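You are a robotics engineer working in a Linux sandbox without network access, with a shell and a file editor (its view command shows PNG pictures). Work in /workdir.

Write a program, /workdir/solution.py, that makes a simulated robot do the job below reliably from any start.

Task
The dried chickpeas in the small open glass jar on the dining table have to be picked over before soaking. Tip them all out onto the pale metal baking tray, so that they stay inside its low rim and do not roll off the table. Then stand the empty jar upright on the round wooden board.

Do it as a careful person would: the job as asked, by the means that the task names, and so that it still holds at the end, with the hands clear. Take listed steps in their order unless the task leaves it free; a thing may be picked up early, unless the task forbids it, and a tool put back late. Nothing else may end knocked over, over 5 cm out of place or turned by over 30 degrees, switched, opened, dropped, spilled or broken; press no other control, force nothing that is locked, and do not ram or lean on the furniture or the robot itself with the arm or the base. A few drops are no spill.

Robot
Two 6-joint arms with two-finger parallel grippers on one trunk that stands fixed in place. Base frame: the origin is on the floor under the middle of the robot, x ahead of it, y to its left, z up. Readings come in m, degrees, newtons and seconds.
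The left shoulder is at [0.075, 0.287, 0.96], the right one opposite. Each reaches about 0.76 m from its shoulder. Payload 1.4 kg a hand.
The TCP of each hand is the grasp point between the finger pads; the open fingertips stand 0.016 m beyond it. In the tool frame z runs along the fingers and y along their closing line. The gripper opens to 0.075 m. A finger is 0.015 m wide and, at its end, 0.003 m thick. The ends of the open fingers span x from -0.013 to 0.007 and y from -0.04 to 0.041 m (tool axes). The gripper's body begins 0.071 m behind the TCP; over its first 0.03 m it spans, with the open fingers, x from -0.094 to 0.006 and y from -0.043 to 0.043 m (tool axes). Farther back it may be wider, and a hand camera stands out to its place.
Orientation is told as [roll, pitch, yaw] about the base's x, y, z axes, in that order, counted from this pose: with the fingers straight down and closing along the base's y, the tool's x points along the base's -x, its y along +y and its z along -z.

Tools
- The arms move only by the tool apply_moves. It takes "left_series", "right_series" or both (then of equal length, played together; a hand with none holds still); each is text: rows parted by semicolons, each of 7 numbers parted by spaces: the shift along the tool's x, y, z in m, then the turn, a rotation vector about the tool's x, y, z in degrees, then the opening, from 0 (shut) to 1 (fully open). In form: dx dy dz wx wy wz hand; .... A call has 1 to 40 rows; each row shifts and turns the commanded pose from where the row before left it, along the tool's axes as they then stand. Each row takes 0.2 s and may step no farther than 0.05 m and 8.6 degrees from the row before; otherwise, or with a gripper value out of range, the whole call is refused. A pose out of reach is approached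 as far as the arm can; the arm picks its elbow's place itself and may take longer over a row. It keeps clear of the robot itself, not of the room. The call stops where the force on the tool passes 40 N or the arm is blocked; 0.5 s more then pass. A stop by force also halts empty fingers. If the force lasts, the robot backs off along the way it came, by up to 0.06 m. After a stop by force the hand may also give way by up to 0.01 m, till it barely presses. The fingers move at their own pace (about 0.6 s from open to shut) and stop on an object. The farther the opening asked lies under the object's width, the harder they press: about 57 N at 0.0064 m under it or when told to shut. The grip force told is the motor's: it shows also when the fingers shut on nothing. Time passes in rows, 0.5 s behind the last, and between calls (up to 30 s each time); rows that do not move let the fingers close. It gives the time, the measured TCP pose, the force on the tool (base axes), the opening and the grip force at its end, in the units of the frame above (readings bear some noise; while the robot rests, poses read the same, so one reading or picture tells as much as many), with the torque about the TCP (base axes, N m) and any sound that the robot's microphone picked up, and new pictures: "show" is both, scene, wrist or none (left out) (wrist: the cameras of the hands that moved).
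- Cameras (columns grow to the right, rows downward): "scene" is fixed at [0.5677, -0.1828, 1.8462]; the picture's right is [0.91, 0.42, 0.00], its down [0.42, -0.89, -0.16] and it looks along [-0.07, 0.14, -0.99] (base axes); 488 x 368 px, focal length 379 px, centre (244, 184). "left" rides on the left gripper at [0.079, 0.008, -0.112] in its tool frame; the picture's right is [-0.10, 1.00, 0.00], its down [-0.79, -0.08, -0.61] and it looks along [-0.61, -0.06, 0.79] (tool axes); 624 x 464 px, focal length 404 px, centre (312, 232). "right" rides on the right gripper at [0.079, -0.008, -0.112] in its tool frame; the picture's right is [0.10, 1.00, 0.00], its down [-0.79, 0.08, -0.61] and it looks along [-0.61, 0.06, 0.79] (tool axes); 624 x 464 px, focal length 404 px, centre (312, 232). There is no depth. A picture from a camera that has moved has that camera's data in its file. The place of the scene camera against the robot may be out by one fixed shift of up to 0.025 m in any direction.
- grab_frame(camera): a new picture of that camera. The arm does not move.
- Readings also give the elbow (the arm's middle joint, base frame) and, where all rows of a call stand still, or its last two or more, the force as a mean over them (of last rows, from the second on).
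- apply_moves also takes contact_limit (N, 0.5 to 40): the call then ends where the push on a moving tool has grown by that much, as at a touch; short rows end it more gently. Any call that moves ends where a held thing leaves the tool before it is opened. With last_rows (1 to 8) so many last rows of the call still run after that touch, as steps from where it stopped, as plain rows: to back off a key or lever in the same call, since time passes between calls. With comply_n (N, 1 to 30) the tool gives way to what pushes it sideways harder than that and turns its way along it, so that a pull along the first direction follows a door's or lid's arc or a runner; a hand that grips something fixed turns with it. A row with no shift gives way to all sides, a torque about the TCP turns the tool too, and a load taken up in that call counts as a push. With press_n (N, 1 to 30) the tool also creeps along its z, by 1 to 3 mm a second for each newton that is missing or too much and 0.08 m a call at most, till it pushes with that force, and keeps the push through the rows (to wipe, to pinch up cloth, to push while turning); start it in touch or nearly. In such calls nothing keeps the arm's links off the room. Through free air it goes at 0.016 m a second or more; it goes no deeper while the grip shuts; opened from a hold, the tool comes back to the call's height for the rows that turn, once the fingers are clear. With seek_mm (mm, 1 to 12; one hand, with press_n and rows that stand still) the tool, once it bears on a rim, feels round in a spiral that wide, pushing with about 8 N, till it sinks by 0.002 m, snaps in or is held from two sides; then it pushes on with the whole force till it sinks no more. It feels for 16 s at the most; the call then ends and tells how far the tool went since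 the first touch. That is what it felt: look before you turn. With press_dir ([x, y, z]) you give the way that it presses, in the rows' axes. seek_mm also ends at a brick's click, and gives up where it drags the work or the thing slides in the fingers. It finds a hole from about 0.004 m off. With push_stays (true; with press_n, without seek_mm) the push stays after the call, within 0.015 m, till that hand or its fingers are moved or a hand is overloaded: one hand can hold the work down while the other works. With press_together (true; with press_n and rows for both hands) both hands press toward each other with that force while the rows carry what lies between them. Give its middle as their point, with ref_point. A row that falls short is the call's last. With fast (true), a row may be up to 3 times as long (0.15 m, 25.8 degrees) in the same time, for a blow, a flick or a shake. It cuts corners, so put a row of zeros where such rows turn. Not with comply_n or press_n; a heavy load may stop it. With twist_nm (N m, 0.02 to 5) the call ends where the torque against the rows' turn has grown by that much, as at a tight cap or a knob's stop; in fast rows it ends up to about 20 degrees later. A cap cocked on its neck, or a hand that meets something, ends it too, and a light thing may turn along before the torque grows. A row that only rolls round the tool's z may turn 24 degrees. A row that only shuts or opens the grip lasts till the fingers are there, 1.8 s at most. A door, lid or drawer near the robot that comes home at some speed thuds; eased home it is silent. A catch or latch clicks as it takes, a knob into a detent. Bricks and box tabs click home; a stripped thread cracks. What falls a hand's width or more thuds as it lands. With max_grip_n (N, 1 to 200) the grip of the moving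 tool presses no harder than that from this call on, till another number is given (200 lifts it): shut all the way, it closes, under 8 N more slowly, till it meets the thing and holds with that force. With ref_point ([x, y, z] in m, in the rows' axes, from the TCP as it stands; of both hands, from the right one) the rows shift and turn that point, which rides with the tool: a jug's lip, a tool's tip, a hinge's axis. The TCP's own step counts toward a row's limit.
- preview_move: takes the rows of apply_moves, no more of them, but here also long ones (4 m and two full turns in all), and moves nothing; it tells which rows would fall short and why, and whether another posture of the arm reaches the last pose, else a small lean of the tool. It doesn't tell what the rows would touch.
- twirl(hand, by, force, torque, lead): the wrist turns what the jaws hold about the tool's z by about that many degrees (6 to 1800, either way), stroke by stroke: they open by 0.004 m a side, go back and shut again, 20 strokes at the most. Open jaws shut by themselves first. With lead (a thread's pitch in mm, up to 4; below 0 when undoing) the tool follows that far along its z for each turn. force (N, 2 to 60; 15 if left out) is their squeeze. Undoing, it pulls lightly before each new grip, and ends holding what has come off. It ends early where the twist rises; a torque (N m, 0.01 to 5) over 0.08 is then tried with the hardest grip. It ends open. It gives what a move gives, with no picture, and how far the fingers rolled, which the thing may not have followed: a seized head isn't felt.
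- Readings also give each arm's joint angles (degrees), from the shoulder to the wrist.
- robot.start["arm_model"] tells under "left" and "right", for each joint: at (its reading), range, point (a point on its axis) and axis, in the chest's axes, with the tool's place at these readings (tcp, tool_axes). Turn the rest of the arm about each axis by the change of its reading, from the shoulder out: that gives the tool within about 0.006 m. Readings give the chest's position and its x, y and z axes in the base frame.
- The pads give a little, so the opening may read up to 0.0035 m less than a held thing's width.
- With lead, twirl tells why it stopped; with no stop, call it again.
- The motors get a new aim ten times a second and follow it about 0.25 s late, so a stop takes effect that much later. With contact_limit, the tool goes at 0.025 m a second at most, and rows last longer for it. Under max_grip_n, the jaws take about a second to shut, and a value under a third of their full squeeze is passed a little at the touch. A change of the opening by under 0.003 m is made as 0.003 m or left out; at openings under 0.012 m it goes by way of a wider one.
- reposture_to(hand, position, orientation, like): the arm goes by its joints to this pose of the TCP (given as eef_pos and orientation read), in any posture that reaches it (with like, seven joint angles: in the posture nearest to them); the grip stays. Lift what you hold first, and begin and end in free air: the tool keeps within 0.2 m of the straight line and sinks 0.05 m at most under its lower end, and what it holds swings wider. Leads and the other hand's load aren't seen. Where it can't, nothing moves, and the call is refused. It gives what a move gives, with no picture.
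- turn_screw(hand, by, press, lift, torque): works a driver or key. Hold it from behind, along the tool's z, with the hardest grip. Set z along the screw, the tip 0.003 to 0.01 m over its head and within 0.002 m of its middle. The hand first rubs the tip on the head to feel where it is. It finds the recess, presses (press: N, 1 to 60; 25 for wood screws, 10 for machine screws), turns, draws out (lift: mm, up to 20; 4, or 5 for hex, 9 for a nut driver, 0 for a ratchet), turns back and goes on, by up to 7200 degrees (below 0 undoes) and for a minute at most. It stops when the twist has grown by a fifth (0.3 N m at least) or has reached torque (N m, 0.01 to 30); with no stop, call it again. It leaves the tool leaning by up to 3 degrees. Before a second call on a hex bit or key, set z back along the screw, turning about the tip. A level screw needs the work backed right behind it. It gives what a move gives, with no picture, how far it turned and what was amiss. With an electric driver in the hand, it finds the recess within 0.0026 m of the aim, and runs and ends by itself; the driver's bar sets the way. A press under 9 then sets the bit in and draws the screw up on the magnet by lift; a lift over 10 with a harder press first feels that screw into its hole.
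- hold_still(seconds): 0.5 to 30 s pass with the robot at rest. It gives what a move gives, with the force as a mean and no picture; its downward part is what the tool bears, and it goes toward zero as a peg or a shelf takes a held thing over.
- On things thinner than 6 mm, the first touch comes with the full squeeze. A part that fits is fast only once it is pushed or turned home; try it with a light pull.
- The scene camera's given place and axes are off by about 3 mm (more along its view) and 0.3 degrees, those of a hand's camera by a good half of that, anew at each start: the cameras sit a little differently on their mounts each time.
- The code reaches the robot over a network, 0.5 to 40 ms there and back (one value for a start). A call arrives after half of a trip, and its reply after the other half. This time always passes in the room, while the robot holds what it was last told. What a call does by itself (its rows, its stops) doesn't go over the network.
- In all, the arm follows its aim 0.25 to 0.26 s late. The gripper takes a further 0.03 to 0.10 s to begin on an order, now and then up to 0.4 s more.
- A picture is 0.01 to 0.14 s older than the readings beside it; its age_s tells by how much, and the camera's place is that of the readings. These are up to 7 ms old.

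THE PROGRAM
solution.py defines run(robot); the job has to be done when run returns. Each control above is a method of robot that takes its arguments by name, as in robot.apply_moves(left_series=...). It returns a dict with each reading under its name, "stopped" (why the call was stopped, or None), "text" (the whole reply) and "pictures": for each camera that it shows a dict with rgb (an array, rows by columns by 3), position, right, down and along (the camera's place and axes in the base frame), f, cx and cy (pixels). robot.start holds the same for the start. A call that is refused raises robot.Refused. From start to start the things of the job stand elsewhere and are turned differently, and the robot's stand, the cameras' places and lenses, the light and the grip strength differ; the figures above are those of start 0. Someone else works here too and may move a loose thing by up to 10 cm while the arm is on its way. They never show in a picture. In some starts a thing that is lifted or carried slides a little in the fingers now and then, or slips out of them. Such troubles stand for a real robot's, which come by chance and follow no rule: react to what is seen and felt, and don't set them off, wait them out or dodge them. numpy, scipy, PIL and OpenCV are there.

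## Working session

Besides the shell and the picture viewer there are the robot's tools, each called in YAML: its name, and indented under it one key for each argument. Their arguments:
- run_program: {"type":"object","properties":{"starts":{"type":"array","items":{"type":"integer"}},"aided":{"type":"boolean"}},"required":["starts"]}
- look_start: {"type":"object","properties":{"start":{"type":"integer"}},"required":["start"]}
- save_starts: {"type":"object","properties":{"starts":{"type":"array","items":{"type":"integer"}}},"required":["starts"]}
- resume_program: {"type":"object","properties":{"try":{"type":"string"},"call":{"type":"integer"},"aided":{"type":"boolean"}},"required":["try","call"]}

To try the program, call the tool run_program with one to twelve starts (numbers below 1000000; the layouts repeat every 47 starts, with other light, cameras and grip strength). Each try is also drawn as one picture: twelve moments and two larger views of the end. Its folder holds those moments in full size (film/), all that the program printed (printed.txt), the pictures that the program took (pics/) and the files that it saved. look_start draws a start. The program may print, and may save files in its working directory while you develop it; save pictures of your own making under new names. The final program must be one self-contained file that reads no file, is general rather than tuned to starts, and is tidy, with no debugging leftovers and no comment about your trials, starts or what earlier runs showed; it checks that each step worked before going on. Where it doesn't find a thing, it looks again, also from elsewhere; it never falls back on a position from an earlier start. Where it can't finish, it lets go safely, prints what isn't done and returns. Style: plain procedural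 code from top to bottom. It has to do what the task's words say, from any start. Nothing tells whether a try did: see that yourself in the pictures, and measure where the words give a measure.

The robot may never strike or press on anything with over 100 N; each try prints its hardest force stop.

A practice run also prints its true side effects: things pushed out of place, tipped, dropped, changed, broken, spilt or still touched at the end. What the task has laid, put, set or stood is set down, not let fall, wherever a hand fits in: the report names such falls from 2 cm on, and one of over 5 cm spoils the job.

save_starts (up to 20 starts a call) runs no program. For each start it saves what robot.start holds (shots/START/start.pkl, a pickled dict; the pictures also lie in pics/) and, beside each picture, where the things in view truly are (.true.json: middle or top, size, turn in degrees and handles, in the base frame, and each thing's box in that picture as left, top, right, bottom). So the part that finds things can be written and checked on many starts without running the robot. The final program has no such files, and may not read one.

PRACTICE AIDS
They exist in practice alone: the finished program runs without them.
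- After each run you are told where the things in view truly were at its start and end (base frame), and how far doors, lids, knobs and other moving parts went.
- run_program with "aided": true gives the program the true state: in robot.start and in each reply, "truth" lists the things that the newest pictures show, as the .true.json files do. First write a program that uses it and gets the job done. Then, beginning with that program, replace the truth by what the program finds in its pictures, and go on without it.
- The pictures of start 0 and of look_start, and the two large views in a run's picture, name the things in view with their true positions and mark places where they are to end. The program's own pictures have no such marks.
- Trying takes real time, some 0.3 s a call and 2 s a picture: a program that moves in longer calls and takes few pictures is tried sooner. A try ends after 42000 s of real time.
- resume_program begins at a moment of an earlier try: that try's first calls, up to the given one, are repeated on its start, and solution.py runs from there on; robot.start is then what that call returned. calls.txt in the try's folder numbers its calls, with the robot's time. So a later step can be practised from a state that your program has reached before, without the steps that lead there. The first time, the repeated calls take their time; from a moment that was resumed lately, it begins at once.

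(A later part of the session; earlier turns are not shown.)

View /workdir/pics/a1.png

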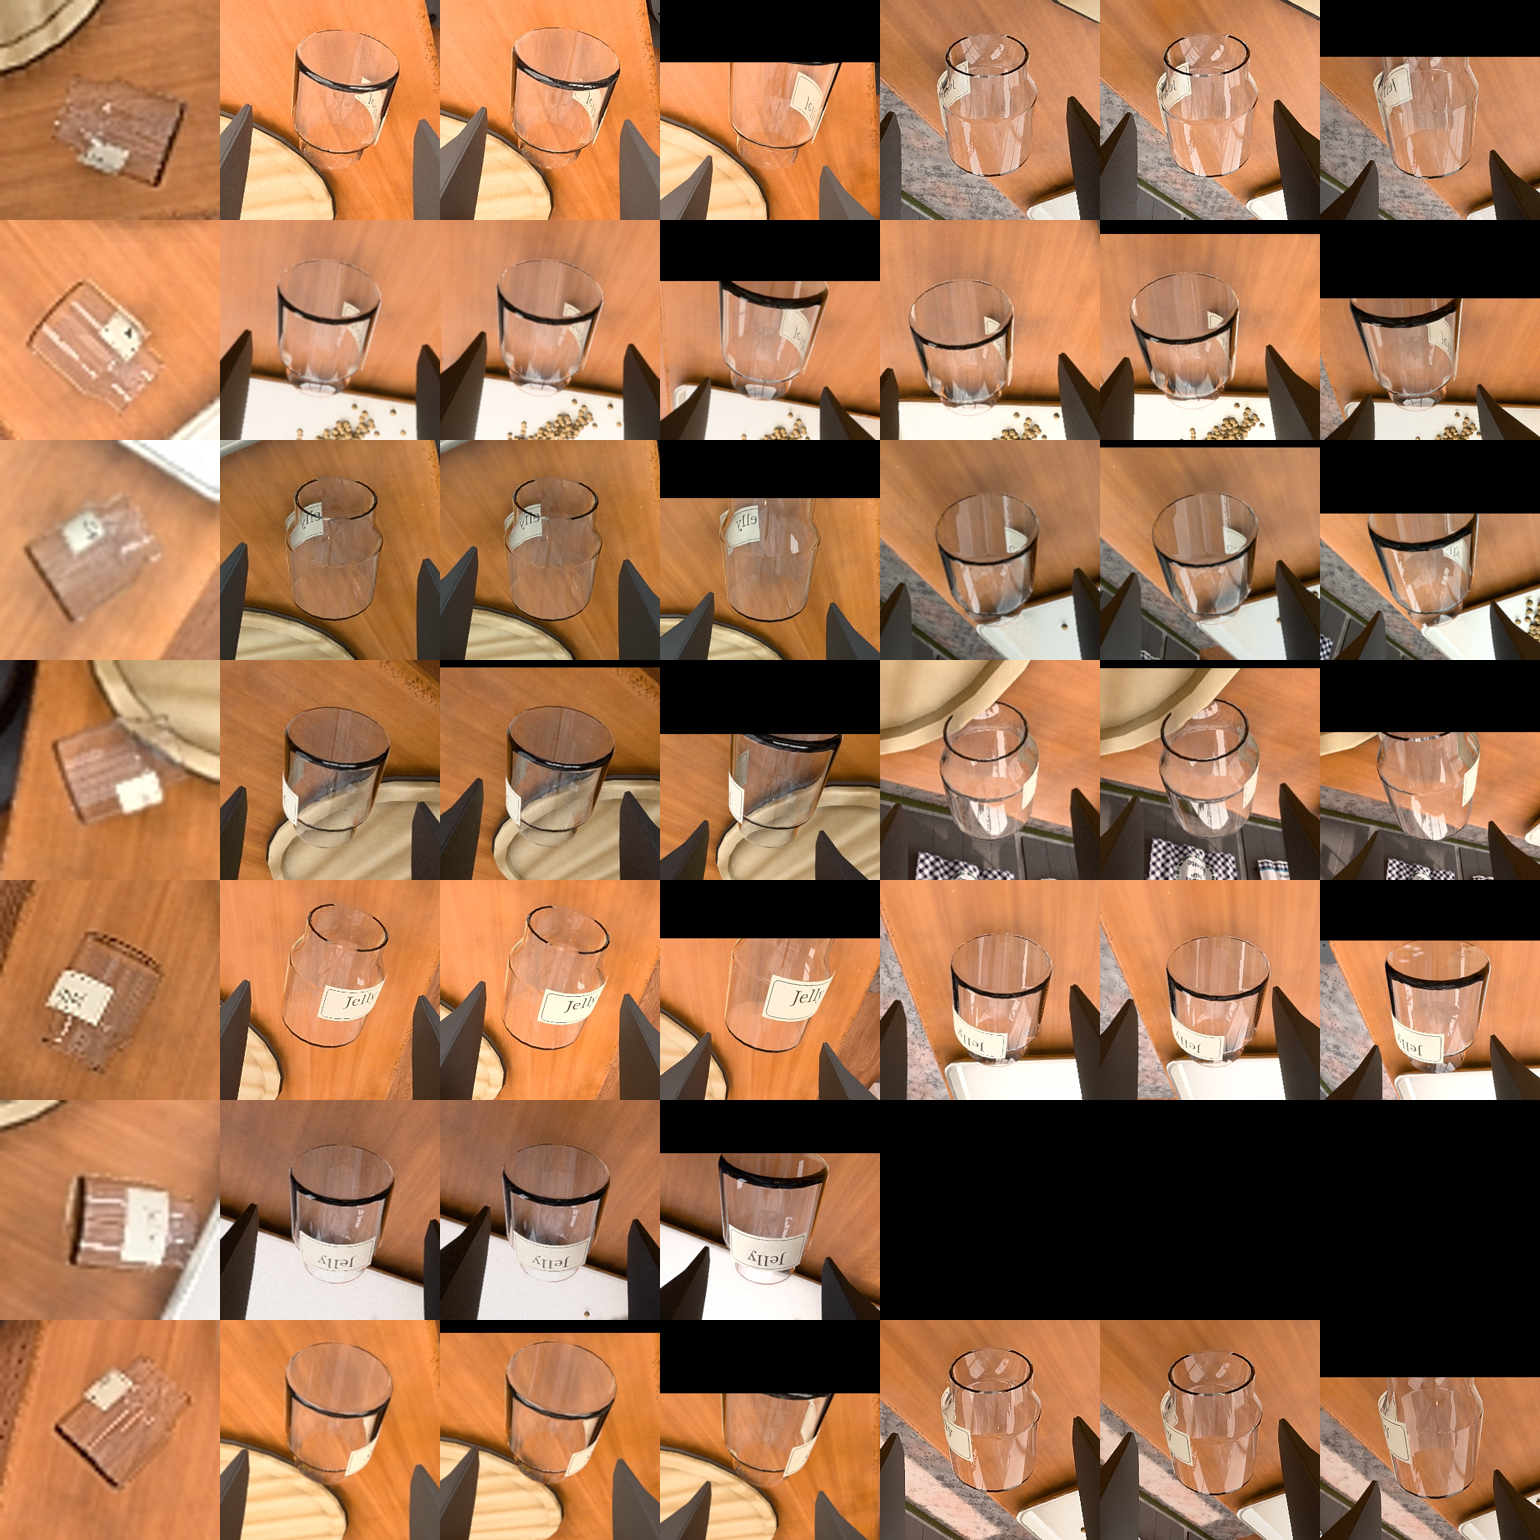

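```bash
cd /workdir; ls; wc -l src/*; cat src/a_head.py src/b_kin.py src/c_see.py
```

```text
dev
pics
runs
shots
solution.py
src
src_v1
src_v2
start0
   53 src/a_head.py
   97 src/b_kin.py
  253 src/c_see.py
  152 src/d_move.py
  151 src/e_plan.py
  352 src/f_job.py
 1058 total
"""Tip the chickpeas from the jar onto the baking tray, then stand the jar on the round board.

The scene camera finds tray, board and jar; the hand cameras measure the dark ring of the jar's
mouth. The jar is always held by its neck. A grip is told by the tool's yaw and by its pitch below
the horizon: 90 degrees is straight down, and beyond that the hand camera comes to lie on top.
"""
from contextlib import suppress

import cv2
import numpy as np
from scipy.ndimage import map_coordinates
from scipy.optimize import least_squares
from scipy.spatial import ConvexHull
from scipy.spatial.distance import cdist
from scipy.spatial.transform import Rotation

HANDS = ("right", "left")
UP = np.array([0.0, 0.0, 1.0])

# The things of the job, in m.
TABLE = 0.755
TRAY_HALF = np.array([0.195, 0.135])
TRAY_RIM, TRAY_FLOOR = 0.018, 0.003
BOARD_RADIUS, BOARD_HEIGHT = 0.149, 0.016
JAR_HEIGHT, JAR_RADIUS, NECK_RADIUS, RING_RADIUS = 0.09, 0.036, 0.028, 0.0267

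# The plate that carries the arms: its front edge and its top; and the radius of an arm's base on it.
PLATE_FRONT, PLATE_TOP, BASE_RADIUS = 0.165, 0.89, 0.06

# Points that enclose the fingers, the gripper's body, the camera and the wrist, in tool axes.
HAND_POINTS = np.array(
    [(x, y, 0.016) for x in (-0.010, 0.007) for y in (-0.036, 0.036)]
    + [(x, y, -0.058) for x in (-0.05, 0.006) for y in (-0.065, 0.065)]
    + [(-0.094, y, z) for y in (-0.05, 0.05) for z in (-0.06, -0.10)]
    + [(x, y, z) for x in (0.067, 0.094) for y in (-0.018, 0.018) for z in (-0.127, -0.10)]
    + [(-0.044 + 0.038 * np.cos(a), 0.038 * np.sin(a), z)
       for a in np.arange(8) * np.pi / 4 for z in (-0.13, -0.2)])

PARK_YAW = {"right": -60.0, "left": 10.0}
POUR_PITCH = 152.0
POUR_MERIT, CARRY_MERIT = 4.0, 3.5
# The pitches for carrying, and how well the camera sees the jar and the fingers hold it at each.
CARRY_PITCHES = {80.0: 1.0, 90.0: 0.95, 70.0: 0.85, 105.0: 0.8, 60.0: 0.55, 50.0: 0.3, 40.0: 0.15}
HOVER, NEAR = 0.09, 0.032
CARRY_HEIGHT = 0.038
TILTS = np.arange(2.5, 155, 7.5)
SPREAD = 0.05


class Trouble(Exception):
    """A step did not work out; the job is taken up again from what can be seen."""


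# ---------------------------------------------------------------- the arms' geometry

def turn(vector):
    return Rotation.from_rotvec(vector).as_matrix()


def unit(v):
    return v / np.linalg.norm(v, axis=-1, keepdims=True)


def heading(degrees):
    a = np.radians(degrees)
    return np.stack([np.cos(a), np.sin(a), 0 * a], -1)


def at_height(xy, z):
    xy = np.asarray(xy, float)
    return np.concatenate([xy, np.full(xy.shape[:-1] + (1,), z)], -1)


def aim(yaw, pitch):
    """Tool axes that point along yaw and by pitch below the horizon, the jaws closing level."""
    yaw, pitch = np.broadcast_arrays(yaw, pitch)
    return Rotation.from_euler("ZY", np.stack([yaw, pitch + 90], -1), degrees=True).as_matrix()


def arm_geometry(start, hand):
    """Link lengths and joint signs, read off the arm model with the forearm set level."""
    model, real = start["arm_model"][hand], [0, 1, 3, 4, 5, 6]
    points = np.vstack([np.array(model["point"])[real], model["tcp"]]) + start["chest position"]
    axes, tool = np.array(model["axis"])[real], np.array(model["tool_axes"]).T
    for i, angle in enumerate(np.radians([0, 0, 90, 0, 90, 0] - np.array(model["at"])[real])):
        r = turn(unit(axes[i]) * angle)
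        points[i + 1:] = (points[i + 1:] - points[i]) @ r.T + points[i]
        axes[i + 1:] = axes[i + 1:] @ r.T
        tool = r @ tool
    wrist = np.array([points[4, 0], points[5, 1], points[5, 2]])
    fore = points[3] - points[2]
    return {"base": points[0, :2], "shoulder": (points[1, 0] - points[0, 0], points[1, 2]),
            "upper": points[2, 2] - points[1, 2], "fore": np.hypot(fore[0], fore[2]),
            "bend": np.arctan2(fore[2], fore[0]), "link": wrist[0] - points[3, 0],
            "wrist": tool.T @ (wrist - points[6]), "range": np.array(model["range"])[real],
            "sign": np.sign([axes[0, 2], axes[4, 2], axes[5, 0]])}


def tool_pose(arm, joints):
    """TCP and tool axes at these joint angles."""
    q, sign = np.radians(joints), arm["sign"]
    yaw, pitch, fore = sign[0] * q[0], q[1] + q[2] + q[3] - np.pi / 2, q[1] + q[2] - arm["bend"]
    out = arm["upper"] * np.sin(q[1]) + arm["fore"] * np.sin(fore) + arm["link"] * np.cos(pitch)
    rise = arm["upper"] * np.cos(q[1]) + arm["fore"] * np.cos(fore) - arm["link"] * np.sin(pitch)
    axes = (turn([0, 0, yaw]) @ turn([0, pitch, 0]) @ turn([0, 0, sign[1] * (q[4] - np.pi / 2)])
            @ turn([sign[2] * q[5], 0, 0]) @ aim(0, 0))
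    wrist = np.append(arm["base"] + (arm["shoulder"][0] + out) * np.array([np.cos(yaw), np.sin(yaw)]),
                      arm["shoulder"][1] + rise)
    return wrist - axes @ arm["wrist"], axes


def solve_joints(arm, tcp, axes):
    """Joint angles for one pose or many, and the degrees that each pose has to spare."""
    wrist = tcp + axes @ arm["wrist"]
    flat = wrist[..., :2] - arm["base"]
    yaw = np.arctan2(flat[..., 1], flat[..., 0])
    out, side = heading(np.degrees(yaw)), heading(np.degrees(yaw) + 90)
    fingers = axes[..., 2]
    swing = np.arcsin(np.clip((fingers * side).sum(-1), -1, 1))
    pitch = np.arctan2(-fingers[..., 2], (fingers * out).sum(-1))
    top = out * np.sin(pitch)[..., None] + UP * np.cos(pitch)[..., None]
    roll = np.arctan2((axes[..., 1] * top).sum(-1), -(axes[..., 0] * top).sum(-1))
    a = np.linalg.norm(flat, axis=-1) - arm["link"] * np.cos(pitch) - arm["shoulder"][0]
    b = wrist[..., 2] + arm["link"] * np.sin(pitch) - arm["shoulder"][1]
    stretch = (a * a + b * b - arm["upper"] ** 2 - arm["fore"] ** 2) / (2 * arm["upper"] * arm["fore"])
    fold = np.arccos(np.clip(stretch, -1, 1))
    q2 = np.arctan2(a, b) - np.arctan2(arm["fore"] * np.sin(fold), arm["upper"] + arm["fore"] * np.cos(fold))
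    q3, sign = fold + arm["bend"], arm["sign"]
    joints = np.degrees(np.stack([sign[0] * yaw, q2, q3, pitch - q2 - q3 + np.pi / 2,
                                  np.pi / 2 + sign[1] * swing, sign[2] * roll], -1))
    spare = np.minimum(joints - arm["range"][:, 0], arm["range"][:, 1] - joints).min(-1)
    return joints, np.minimum(spare, np.degrees(fold) - 15 - 100 * np.maximum(stretch - 1, 0))


def within_reach(arm, tcp, axes):
    """This place, drawn toward the arm's base by the little that it may take to reach it."""
    places = tcp + np.arange(0, 0.05, 0.004)[:, None] * unit(at_height(arm["base"], tcp[2]) - tcp)
    return places[np.argmax(solve_joints(arm, places, axes)[1] > 0)]


def hand_points(tcp, axes):
    return tcp[..., None, :] + HAND_POINTS @ np.swapaxes(axes, -1, -2)


def body_gap(arm, points):
    """How far these points keep from the robot's plate and from the arm's base."""
    plate = np.maximum(points[..., 0] - PLATE_FRONT, points[..., 2] - PLATE_TOP)
    return np.minimum(plate, np.linalg.norm(points[..., :2] - arm["base"], axis=-1) - BASE_RADIUS).min(-1)


# ---------------------------------------------------------------- seeing the table from above

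CELL = 0.004
PLAN = np.stack(np.meshgrid(np.arange(0, 1.15, CELL), np.arange(-0.95, 0.75, CELL), indexing="ij"), -1)


def project(picture, points):
    d = points - picture["position"]
    scale = picture["f"] / np.maximum(d @ picture["along"], 1e-3)
    return np.stack([picture["cx"] - 0.5 + scale * (d @ picture["right"]),
                     picture["cy"] - 0.5 + scale * (d @ picture["down"])], -1)


def in_view(picture, pixels):
    return ((pixels > 1) & (pixels < np.array(picture["rgb"].shape[1::-1]) - 2)).all(-1)


def resample(image, pixels):
    pixels = pixels.astype(np.float32)
    return cv2.remap(image, pixels[..., 0], pixels[..., 1], cv2.INTER_LINEAR,
                     borderMode=cv2.BORDER_REPLICATE)


def tints(rgb):
    """Logarithms of green against red, of blue against green, and of the brightness."""
    v = np.log(rgb.astype(np.float32) + 8)
    return v[..., 1] - v[..., 0], v[..., 2] - v[..., 1], v.mean(-1)


def plan_view(picture, height, blur):
    """The tints over the plan's cells at this height; green and blue count from the table's wood."""
    pixels = project(picture, at_height(PLAN, height))
    green, blue, light = tints(cv2.GaussianBlur(resample(picture["rgb"], pixels), (0, 0), blur))
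    seen = in_view(picture, pixels)
    lit = seen & (light > np.log(50))
    wood = lit & (green <= np.percentile(green[lit], 50))
    return green, blue, light, seen, np.median(green[wood]), np.median(blue[wood])


def ramp(value, low, high):
    return np.clip((value - low) / (high - low), 0, 1)


def ring_mean(image, inner, outer, cell):
    n = int(outer / cell) + 1
    radius = np.hypot(*np.mgrid[-n:n + 1, -n:n + 1]) * cell
    kernel = ((radius >= inner) & (radius <= outer)).astype(np.float32)
    return cv2.filter2D(image.astype(np.float32), -1, kernel / kernel.sum())


def flat_turn(angle):
    return np.array([[np.cos(angle), -np.sin(angle)], [np.sin(angle), np.cos(angle)]])


def outline(kind):
    """Points along the edge of the tray or the board, and the outward direction at each."""
    if kind == "board":
        outward = heading(np.arange(0, 360, 6.0))[:, :2]
        return outward * BOARD_RADIUS, outward
    sides = [(np.array(n, float), t) for n in ((0, 1), (0, -1), (1, 0), (-1, 0))
             for t in np.linspace(-0.82, 0.82, 26 if n[1] else 18)]
    return (np.array([(n + n[::-1] * t) * TRAY_HALF for n, t in sides]), np.array([n for n, _ in sides]))


def find_flat_thing(picture, kind):
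    """The tray or the board: an outline of its size that is pale inside and has table outside."""
    is_tray = kind == "tray"
    edge, outward = outline(kind)
    green, blue, light, seen, wood, wood_blue = plan_view(picture, TABLE + TRAY_RIM, 1.0)
    pale = ramp(green - wood, 0.10, 0.22) * (light > np.log(60)) * seen
    if is_tray:
        pale *= ramp(blue - wood_blue, 0.08, 0.25)
    pad = 70
    pale, table = np.pad(pale, pad), np.pad(ramp(green - wood, 0.24, 0.14) * seen, pad)

    def shifted(image, offset):
        i, j = np.rint(offset / CELL).astype(int) + pad
        return image[i:i + PLAN.shape[0]:2, j:j + PLAN.shape[1]:2]

    best = 0.3
    pose = None
    for yaw in np.radians(np.arange(0, 180 if is_tray else 1, 4)):
        r = flat_turn(yaw)
        score = sum(shifted(pale, r @ (p - n * (0.026 if is_tray else 0.014)))
                    * shifted(table, r @ (p + n * 0.012)) for p, n in zip(edge, outward)) / len(edge)
        cell = np.unravel_index(score.argmax(), score.shape)
        if score[cell] > best:
            best, pose = score[cell], np.append(PLAN[::2, ::2][cell], yaw)
    if pose is None:
        return None

    steps = np.arange(-0.018, 0.0185, 0.001)
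    for _ in range(3):
        points, normals = edge @ flat_turn(pose[2]).T + pose[:2], outward @ flat_turn(pose[2]).T
        cells = np.moveaxis((points[:, None] + normals[:, None] * steps[:, None] - PLAN[0, 0]) / CELL, -1, 0)
        profile = map_coordinates(np.maximum(green - wood, 0), cells, order=1)
        fall = profile[:, :-8] - profile[:, 8:]
        good = (fall.max(1) > 0.06) & (profile[:, -1] < 0.25) & map_coordinates(seen, cells, order=0).all(1)
        if good.sum() < 12:
            return None
        found = points + normals * steps[4:-4][fall.argmax(1), None]
        pose = least_squares(
            lambda v: np.append((((found - v[:2]) @ flat_turn(v[2] * is_tray) - edge) * outward).sum(1)[good],
                                0.01 * (v - pose)),
            pose, loss="soft_l1", f_scale=0.002).x
    return {"at": pose[:2], "yaw": pose[2], "score": best}


def tray_gap(world, xy):
    """Distance from the tray's edge; below zero inside it."""
    d = np.abs((xy - world["tray"]["at"]) @ flat_turn(world["tray"]["yaw"])) - TRAY_HALF
    return np.linalg.norm(np.maximum(d, 0), axis=-1) + np.minimum(d.max(-1), 0)


def board_gap(world, xy):
    return np.linalg.norm(xy - world["board"]["at"], axis=-1) - BOARD_RADIUS


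def floor_height(world, xy):
    if board_gap(world, xy) < 0:
        return TABLE + BOARD_HEIGHT
    return TABLE + (TRAY_FLOOR if tray_gap(world, xy) < 0 else 0)


def peaks(score, places, least):
    """The places of the three highest separate peaks above the least score."""
    found = []
    while score.max() > least and len(found) < 3:
        found.append(places[np.unravel_index(score.argmax(), score.shape)])
        score = score * (np.linalg.norm(places - found[-1], axis=-1) > 0.07)
    return found


def pea_guesses(picture, world):
    """Small, grainy, pea-coloured discs that stand by themselves, the likeliest first."""
    green, blue, light, seen, wood, _ = plan_view(picture, TABLE + 0.02, 0.7)
    grain = np.abs(light - cv2.GaussianBlur(light, (0, 0), 1.5))
    peas = ramp(green - wood, 0.08, 0.18) * ramp(green - blue, 0.12, 0.24) * (light > np.log(35)) * seen
    gap = np.minimum(tray_gap(world, PLAN), board_gap(world, PLAN))
    clutter = ring_mean(peas * ramp(grain, 0, 0.04) * (gap > 0.012), 0.05, 0.12, CELL)
    table = ring_mean(ramp(green - wood, 0.2, 0.1) * seen, 0.045, 0.065, CELL)
    score = (ring_mean(peas, 0, 0.028, CELL) * ramp(ring_mean(grain, 0, 0.026, CELL), 0, 0.06)
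             * ramp(clutter, 0.11, 0.01) * ramp(table, -0.2, 0.5) * ramp(tray_gap(world, PLAN), 0.55, 0.4))
    score[gap < 0] *= 0.4
    score[(np.abs(gap) < 0.02) | (PLAN[..., 0] < PLATE_FRONT)] = 0
    return peaks(score, PLAN, max(0.08, 0.5 * score.max()))


def peas_on_tray(picture, world):
    """Whether yellowish specks cover a part of the tray's pale floor."""
    _, blue, light, seen, _, _ = plan_view(picture, TABLE + TRAY_FLOOR, 0.7)
    floor = (tray_gap(world, PLAN) < -0.03) & seen & (light > np.log(50))
    return (blue[floor] < np.median(blue[floor]) - 0.08).sum() * CELL ** 2 > 0.002


def dark_lines(picture, distance):
    """How much darker or greyer than the wood and the peas around it each line of the mouth ring's width is."""
    warmth = np.maximum(picture["rgb"] @ np.float32([1.6, 0, -0.6]), 0)
    light = np.log(cv2.GaussianBlur(warmth, (0, 0), 0.8) + 10)
    size = 2 * round(picture["f"] * 0.0022 / distance) + 3
    return cv2.morphologyEx(light, cv2.MORPH_BLACKHAT, cv2.getStructuringElement(cv2.MORPH_ELLIPSE, (size, size)))


def mouth_guesses(picture, near):
    """Dark rings of the mouth's size around this place, the clearest first."""
    steps = np.arange(-0.2, 0.2, 0.002)
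    grid = near + np.stack(np.meshgrid(steps, steps), -1)
    dark = np.clip(dark_lines(picture, 1.0), 0, 0.2)
    top = resample(dark, project(picture, at_height(grid, TABLE + JAR_HEIGHT)))
    y, x = np.mgrid[-17:18, -17:18] * 0.002
    off_ring = np.hypot(x, y) - RING_RADIUS
    on, beside = np.abs(off_ring) < 0.0016, (np.abs(off_ring + 0.007) < 0.002) | (np.abs(off_ring - 0.006) < 0.0015)
    arcs = []
    for angle in np.arange(8) * np.pi / 4:
        arc = np.cos(np.arctan2(y, x) - angle) > np.cos(np.pi / 8)
        kernel = on * arc / (on * arc).sum() - 0.7 * beside * arc / (beside * arc).sum()
        arcs.append(cv2.filter2D(top, -1, kernel.astype(np.float32)))
    return peaks(np.sort(arcs, 0)[:6].mean(0) * (np.linalg.norm(grid - near, axis=-1) < 0.16), grid, 0.045)


# ---------------------------------------------------------------- seeing the jar from the hand

def across(axis):
    a = unit(np.cross(axis, [1, 0, 0] if abs(axis[0]) < 0.8 else [0, 1, 0]))
    return np.array([a, np.cross(axis, a)])


def circle(centre, axis, radius):
    return centre + radius * heading(np.arange(0, 360, 5.0))[:, :2] @ across(axis)


def fit_ring(picture, dark, centre, axis):
    """Draw the mouth's circle onto the dark line next to it, letting its axis lean as little as it must."""
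    lean = across(axis)
    flat = heading(np.arange(0, 360, 5.0))[:, :2] @ lean

    def pixels(v):
        normal = unit(axis + v[3:] @ lean)
        return project(picture, v[:3] + RING_RADIUS * unit(flat - np.outer(flat @ normal, normal)))

    v = np.append(centre, [0, 0])
    scale = picture["f"] / np.linalg.norm(centre - picture["position"])
    for span in (0.004, 0.003, 0.0015, 0.0015):
        points = pixels(v)
        normals = unit(np.roll(points, -1, 0) - np.roll(points, 1, 0))[:, ::-1] * [1, -1]
        steps = np.linspace(-1, 1, 21) * max(span * scale, 2.5)
        profile = resample(dark, points[:, None] + normals[:, None] * steps[:, None])
        weight = np.maximum(profile - 0.7 * profile.max(1, keepdims=True), 0) + 1e-9
        weight *= np.abs(steps - steps[profile.argmax(1), None]) < 0.0018 * scale
        found = points + normals * (weight @ steps / weight.sum(1))[:, None]
        good = (profile.max(1) > 0.2) & in_view(picture, points)
        if good.sum() < 20:
            return None
        fit = least_squares(
            lambda w: np.append(((pixels(w) - found) * normals).sum(1)[good], w[3:] / 0.07),
            v, loss="soft_l1", f_scale=0.7, x_scale=[0.001, 0.001, 0.001, 0.03, 0.03])
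        v = fit.x
    support = (np.abs(fit.fun[:-2]) < max(1.0, 0.0005 * scale)).sum() / len(points)
    return {"centre": v[:3], "axis": unit(axis + v[3:] @ lean), "support": support}


def find_ring(picture, guess, axis, reach, depth, lean):
    """The jar's mouth within reach across the axis, depth along it and lean degrees from the guess, or None."""
    dark = dark_lines(picture, np.linalg.norm(guess - picture["position"]))
    steps = np.arange(-reach - 0.04, reach + 0.04, 0.001)
    grid = np.stack(np.meshgrid(steps, steps), -1)
    seeds = []
    for rise in np.linspace(-depth, depth, 2 * int(depth / 0.005) + 1):
        points = guess + grid @ across(axis) + rise * axis
        pixels = project(picture, points)
        top = np.clip(resample(dark, pixels), 0, 0.45) * in_view(picture, pixels)
        score = (ring_mean(top, RING_RADIUS - 0.0013, RING_RADIUS + 0.0013, 0.001)
                 - 0.5 * ring_mean(top, RING_RADIUS - 0.007, RING_RADIUS - 0.003, 0.001)
                 - 0.5 * ring_mean(top, RING_RADIUS + 0.003, RING_RADIUS + 0.006, 0.001))
        score[np.linalg.norm(grid, axis=-1) > reach] = -1
        for _ in range(2):
            cell = np.unravel_index(score.argmax(), score.shape)
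            seeds.append((score[cell], points[cell]))
            score[np.linalg.norm(grid - grid[cell], axis=-1) < 0.008] = -1
    seeds.sort(key=lambda seed: -seed[0])
    rings = [fit_ring(picture, dark, centre, axis) for _, centre in seeds[:5]]
    rings = [r for r in rings if r and r["support"] > 0.5 and abs((r["centre"] - guess) @ axis) < depth + 0.005
             and r["axis"] @ axis > np.cos(np.radians(lean))]
    return max(rings, key=lambda r: r["support"], default=None)


def shows_peas(picture, ring):
    """Whether a yellowish patch as large as a pea lies inside the jar's mouth."""
    green, blue, light = tints(cv2.GaussianBlur(picture["rgb"], (0, 0), 1.5))
    rim = np.rint(project(picture, circle(ring["centre"], ring["axis"], RING_RADIUS))).astype(np.int32)
    inside = cv2.fillConvexPoly(np.zeros(light.shape, np.uint8), rim, 1) > 0
    pea = inside & (blue < np.percentile(blue[inside], 75) - 0.35) & (green > blue) & (light > np.log(20))
    return cv2.erode(pea.astype(np.uint8), cv2.getStructuringElement(cv2.MORPH_ELLIPSE, (11, 11))).sum() > 20
```

```bash
cd /workdir; cat src/d_move.py src/e_plan.py
```

```text
# ---------------------------------------------------------------- moving an arm

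def measured_pose(arm):
    reading, hand = arm["shared"]["reading"], arm["hand"]
    axes = Rotation.from_euler("xyz", reading[hand + "_orientation"], degrees=True).as_matrix() @ aim(0, 90)
    return np.array(reading[hand + "_eef_pos"]), axes


def measured_joints(arm):
    return solve_joints(arm, *measured_pose(arm))[0]


def grip_width(arm):
    return arm["shared"]["reading"][arm["hand"] + "_gripper_width"]


def holds_jar(arm):
    return arm["opening"] == 0 and 0.045 < grip_width(arm) < 0.074


def make_arms(robot):
    shared = {"robot": robot, "reading": robot.start}
    arms = {}
    for hand in HANDS:
        arm = dict(arm_geometry(robot.start, hand), hand=hand, shared=shared, opening=1, lead=np.zeros(6), way_up=[])
        arm["command"] = measured_pose(arm)
        arms[hand] = arm
    return arms


def take_picture(arm, camera):
    return arm["shared"]["robot"].grab_frame(camera=camera)["pictures"][camera]


def send_rows(arm, rows):
    series = "; ".join(" ".join("%.6f" % v for v in row) for row in rows)
    reading = arm["shared"]["robot"].apply_moves(**{arm["hand"] + "_series": series}, show="none")
    arm["shared"]["reading"] = reading
    if reading["stopped"] or "out of reach" in reading["text"]:
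        arm["command"], arm["lead"] = measured_pose(arm), np.zeros(6)
        raise Trouble("the %s arm was stopped: %s" % (arm["hand"], reading["stopped"] or "out of reach"))


def work_fingers(arm, openings):
    """Go through these openings with the arm at rest."""
    arm["opening"] = openings[-1]
    send_rows(arm, [[0] * 6 + [opening] for opening in openings])


def play(arm, poses):
    """Command the tool through these poses, in at least one row each."""
    rows, ends = [], []
    tcp, axes = arm["command"]
    for next_tcp, next_axes in poses:
        shift, spin = next_tcp - tcp, Rotation.from_matrix(axes.T @ next_axes).as_rotvec()
        n = int(max(np.linalg.norm(shift) / 0.04, np.degrees(np.linalg.norm(spin)) / 8)) + 1
        for _ in range(n):
            rows.append([*axes.T @ shift / n, *np.degrees(spin) / n, arm["opening"]])
            tcp, axes = tcp + shift / n, axes @ turn(spin / n)
            ends.append((tcp, axes))
    for i in range(0, len(rows), 40):
        send_rows(arm, rows[i:i + 40])
        arm["command"] = ends[i:i + 40][-1]


def drive(arm, path, lead=None):
    """Run through these joint angles. The soft joints trail, so the command runs ahead by a lead."""
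    lead = arm["lead"] if lead is None else np.clip(lead, -4, 4)
    low, high = arm["range"].T + [[0.5], [-0.5]]
    low[2] = np.degrees(arm["bend"]) + 10
    leads = np.linspace(arm["lead"], lead, len(path) + 1)[1:]
    arm["lead"] = lead
    play(arm, [tool_pose(arm, np.clip(q + d, low, high)) for q, d in zip(path, leads)])


def intended_joints(arm):
    return solve_joints(arm, *arm["command"])[0] - arm["lead"]


def lag(arm):
    """The lead that would make up for how far the arm now trails."""
    return solve_joints(arm, *arm["command"])[0] - measured_joints(arm)


def mended_lead(arm):
    return 0.4 * arm["lead"] + 0.6 * lag(arm)


def slide(arm, tcp, axes, step=0.012, lead=None):
    """A short, straight move."""
    start, start_axes = tool_pose(arm, intended_joints(arm))
    spin = Rotation.from_matrix(start_axes.T @ axes).as_rotvec()
    n = int(max(np.linalg.norm(tcp - start) / step, np.degrees(np.linalg.norm(spin)) / 4)) + 1
    share = np.arange(1, n + 1)[:, None] / n
    path, spare = solve_joints(arm, start + (tcp - start) * share, start_axes @ turn(spin * share))
    if spare[-1] < -4:
        raise Trouble("a pose is out of the %s arm's reach" % arm["hand"])
    drive(arm, path, lead)


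def outer_points(arm, tcp, axes):
    """Points that enclose the hand, and the jar if it holds it."""
    points = [HAND_POINTS]
    if holds_jar(arm):
        points += [circle(arm["mouth"] - down * arm["jar_axis"], arm["jar_axis"], radius)[::6]
                   for down, radius in ((0, NECK_RADIUS), (0.028, JAR_RADIUS), (JAR_HEIGHT, JAR_RADIUS))]
    return tcp[..., None, :] + np.vstack(points) @ np.swapaxes(axes, -1, -2)


def lowest_point(arm, tcp, axes):
    return outer_points(arm, tcp, axes)[..., 2].min(-1)


def travel(arm, tcp, axes, step=6.0, lead=None):
    """A long move by the joints, kept from dipping under its ends or onto the robot's plate."""
    start, goal = intended_joints(arm), solve_joints(arm, within_reach(arm, tcp, axes), axes)[0]
    first, last = lowest_point(arm, *tool_pose(arm, start)), lowest_point(arm, tcp, axes)
    n = int(np.abs((goal - start) * [1.5, 1.5, 1, 1, 1, 1]).max() / step) + 1
    path = []
    for share in np.arange(1, n + 1) / n:
        joints = start + (goal - start) * share
        p, r = tool_pose(arm, joints)
        points = hand_points(p, r)
        rise = first + (last - first) * share - lowest_point(arm, p, r)
        over_plate = points[points[:, 0] < PLATE_FRONT + 0.02, 2]
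        if share < 1 and len(over_plate):
            rise = max(rise, PLATE_TOP + 0.02 - over_plate.min())
        level, spare = solve_joints(arm, within_reach(arm, p + rise * UP, r), r)
        path.append(level if spare > -3 else joints)
    drive(arm, path, lead)


def withdraw(arm, direction, distance):
    """Go straight this way, as far as the arm gets."""
    tcp, axes = tool_pose(arm, intended_joints(arm))
    for length in np.arange(distance, 0.003, -0.01):
        if solve_joints(arm, tcp + length * direction, axes)[1] > -3:
            slide(arm, tcp + length * direction, axes, step=0.016)
            return


def rise_to(arm, height):
    withdraw(arm, UP, height - lowest_point(arm, *measured_pose(arm)))


def park(arm):
    """Draw the empty hand back over its own shoulder, clear of the table and the other arm."""
    yaw = PARK_YAW[arm["hand"]]
    tcp = at_height(arm["base"], PLATE_TOP + 0.22) + 0.2 * heading(yaw)
    if np.linalg.norm(measured_pose(arm)[0] - tcp) > 0.03:
        rise_to(arm, TABLE + JAR_HEIGHT + 0.05)
        travel(arm, tcp, aim(yaw, 55), step=7.5, lead=np.zeros(6))


# ---------------------------------------------------------------- choosing grips, places and the pour

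def seat(pitch):
    """Where the mouth of the held jar is to lie, in tool axes."""
    level = np.cos(np.radians(pitch))
    return aim(0, pitch).T @ [-0.004 * level, 0, 0.0075 * abs(level) - 0.002]


def way_back(axes, pitch):
    """The direction from which the open hand comes, so that the jar stays in its camera's view."""
    if pitch > 90:
        return UP
    return axes @ turn([0, np.radians(max(35 - pitch / 2, 0)), 0]) @ [0, 0, -1]


def best_grip(arm, foot, pitch, side=0):
    """The best yaw to hold a jar that stands at foot (one or many), and its merit: usable above zero."""
    if pitch > 120:
        offsets = np.concatenate([s * np.arange(70, 141, 5) for s in ([side] if side else [1, -1])])
        liking, enough = np.where(offsets > 0, 1, 0.84), 15
    else:
        offsets = np.arange(-90, 91, 15)
        liking, enough = 1 / (1 + np.abs(offsets) / 120), 10
    out = foot[..., :2] - arm["base"]
    yaws = np.degrees(np.arctan2(out[..., 1], out[..., 0]))[..., None] + offsets
    axes = aim(yaws.ravel(), pitch).reshape(yaws.shape + (3, 3))
    tcp = foot[..., None, :] + JAR_HEIGHT * UP - axes @ seat(pitch)
    spare = np.min([solve_joints(arm, tcp + lift, axes)[1] - need for lift, need in
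                    ((0, 6), (CARRY_HEIGHT * UP, 4), (HOVER * way_back(axes, pitch), 0))], 0)
    spare = np.minimum(spare, 500 * (body_gap(arm, hand_points(tcp, axes)) - 0.02))
    merit = np.where(spare > 0, np.minimum(spare, enough) * liking, spare)
    return np.take_along_axis(yaws, merit.argmax(-1)[..., None], -1)[..., 0], merit.max(-1)


def failures(world, place, grip=None):
    """How often this grip, or any, has been tried in vain at this place (one or many)."""
    return sum(np.linalg.norm(place[..., :2] - xy, axis=-1) < 0.035
               for xy, tried in world["failed"] if grip in (None, tried))


def trust(world, place, grip):
    return 0.6 ** failures(world, place, grip)


def best_carry(arms, world, start, goals, liking):
    """The merit of carrying the jar from start (one or many) to any goal; the best hand, pitch and goal."""
    merits, ways = [], []
    for hand in HANDS:
        for pitch, quality in CARRY_PITCHES.items():
            at_goals = best_grip(arms[hand], goals, pitch)[1] * liking
            merit = np.minimum(best_grip(arms[hand], start, pitch)[1], at_goals.max())
            merits.append(np.where(merit > 0, merit * quality * trust(world, start, (hand, pitch)), merit))
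            ways.append((hand, pitch, goals[at_goals.argmax()]))
    return np.max(merits, 0), ways[np.argmax([merit.max() for merit in merits])]


def foot_at(world, xy):
    return at_height(xy, floor_height(world, xy))


def board_places(world):
    """Places for the jar around the board's middle, and the liking for each."""
    offsets = np.vstack([[0, 0]] + [r * heading(np.arange(0, 360, 30))[:, :2] for r in (0.02, 0.04)])
    return at_height(world["board"]["at"] + offsets, TABLE + BOARD_HEIGHT), 1 - 6 * np.linalg.norm(offsets, axis=1)


def stations(arms, world):
    """Bare places on the table from which the job can go on, and the liking for each.

    Table is taken to be only where the jar has stood, and between things that have stood on it."""
    grid = PLAN[::4, ::4].reshape(-1, 2)
    hull = ConvexHull(np.vstack(world["table"])).equations
    inside = np.append(0.035 - (grid @ hull[:, :2].T + hull[:, 2]).max(1), np.ones(len(world["stood"])))
    grid = np.vstack([grid] + world["stood"])
    room = np.min([inside, tray_gap(world, grid), board_gap(world, grid)], 0) - JAR_RADIUS
    places, room = at_height(grid[room > 0.008], TABLE), room[room > 0.008]
    if not len(places):
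        raise Trouble("there is no bare place on the table")
    if world["emptied"]:
        onward = best_carry(arms, world, places, *board_places(world))[0]
    else:
        onward = best_grip(arms["right"], places, POUR_PITCH)[1] - POUR_MERIT
    if onward.max() <= 0:
        onward = np.full(len(places), 1.0)
    liking = ramp(onward, 0, 8) * ramp(room, 0, 0.05)
    return places[liking > 0], liking[liking > 0] / liking.max()


def landing_spots(arm, world):
    """Spots for the peas, well inside the tray and at several distances from the arm, the best first."""
    grid = PLAN[::2, ::2].reshape(-1, 2)
    margin, reach = -tray_gap(world, grid), np.linalg.norm(grid - arm["base"], axis=1)
    score = (np.minimum(margin, 0.115) - 0.05 * np.linalg.norm(grid - world["tray"]["at"], axis=1)
             - 0.5 * np.maximum(reach - 0.62, 0) - 0.3 * np.maximum(0.54 - reach, 0))
    best = [np.argmax(np.where(np.abs(reach - r) < 0.01, score, -1)) for r in np.arange(0.42, 0.75, 0.02)]
    return [grid[i] for i in sorted(best, key=lambda i: -score[i]) if margin[i] > 0.04]


def pour_poses(arm, spot, tilt):
    """All poses in reach that tilt the jar so far, with its lip as low over the spot as is safe."""
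    flow, lean = (a.ravel() for a in np.meshgrid(np.arange(-180, 180, 5.0), np.arange(-180, 180, 5.0)))
    jar = Rotation.from_euler("ZYZ", np.stack([flow, tilt + 0 * flow, -lean], 1), degrees=True).as_matrix()
    held = np.vstack([across(arm["jar_axis"]), arm["jar_axis"]])
    out = spot - arm["base"]
    short = max(np.linalg.norm(out) - 0.58, 0) * ramp(tilt, 100, 40)
    lip = at_height(spot - short * unit(out), 0) + heading(flow) * np.interp(tilt, [60, 110], [0.03, -0.045])
    axes = jar @ held
    tcp = lip - np.einsum("nij,nj->ni", jar, NECK_RADIUS * heading(lean) + held @ arm["mouth"])
    points = outer_points(arm, tcp, axes)
    height = TABLE + CARRY_HEIGHT - points[..., 2].min(1)
    joints, spare = solve_joints(arm, tcp + height[:, None] * UP, axes)
    usable = (spare > 4) & (body_gap(arm, points + height[:, None, None] * UP) > 0.02)
    return joints[usable], height[usable] - TABLE


def chain_poses(arm, spot, tilts):
    """Joint angles for each tilt: the smoothest chain of poses that keeps the peas' fall short, or None."""
    layers, links, cost = [intended_joints(arm)[None]], [], np.zeros(1)
    for tilt in tilts:
        joints, fall = pour_poses(arm, spot, tilt)
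        if not len(joints):
            return None
        steps = cdist(joints, layers[-1], "sqeuclidean") / 1e3 + cost
        links.append(steps.argmin(1))
        layers.append(joints)
        cost = steps.min(1) + fall * (100 if 85 < tilt < 150 else 20)
    i, path = cost.argmin(), []
    for joints, link in zip(layers[::-1], links[::-1]):
        path.insert(0, joints[i])
        i = link[i]
    return np.array(path) if np.abs(np.diff(path, axis=0)).max() < 28 else None


def spreading_swings(arm, world, spot):
    """How far the arm's first joint may swing to either side with the peas still landing well inside the rim."""
    out = spot - arm["base"]
    angles = np.linspace(-SPREAD, SPREAD, 21) / np.linalg.norm(out)
    margins = np.array([-tray_gap(world, arm["base"] + flat_turn(angle) @ out) for angle in angles])
    return np.degrees(angles[margins >= min(0.07, margins.max())][[0, -1]]) * arm["sign"][0]


def plan_pour(arm, world):
    """The spot, the tilts and their joint angles; where the arm falls short, first or last tilts are left out."""
    spots = landing_spots(arm, world)
    for spot, tilts in [(spots[0], TILTS)] + [(s, t) for t in (TILTS[3:], TILTS[5:], TILTS[5:-1]) for s in spots]:
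        path = chain_poses(arm, spot, tilts)
        if path is not None:
            return spot, tilts, path
    raise Trouble("the tray is out of the arm's reach")
```

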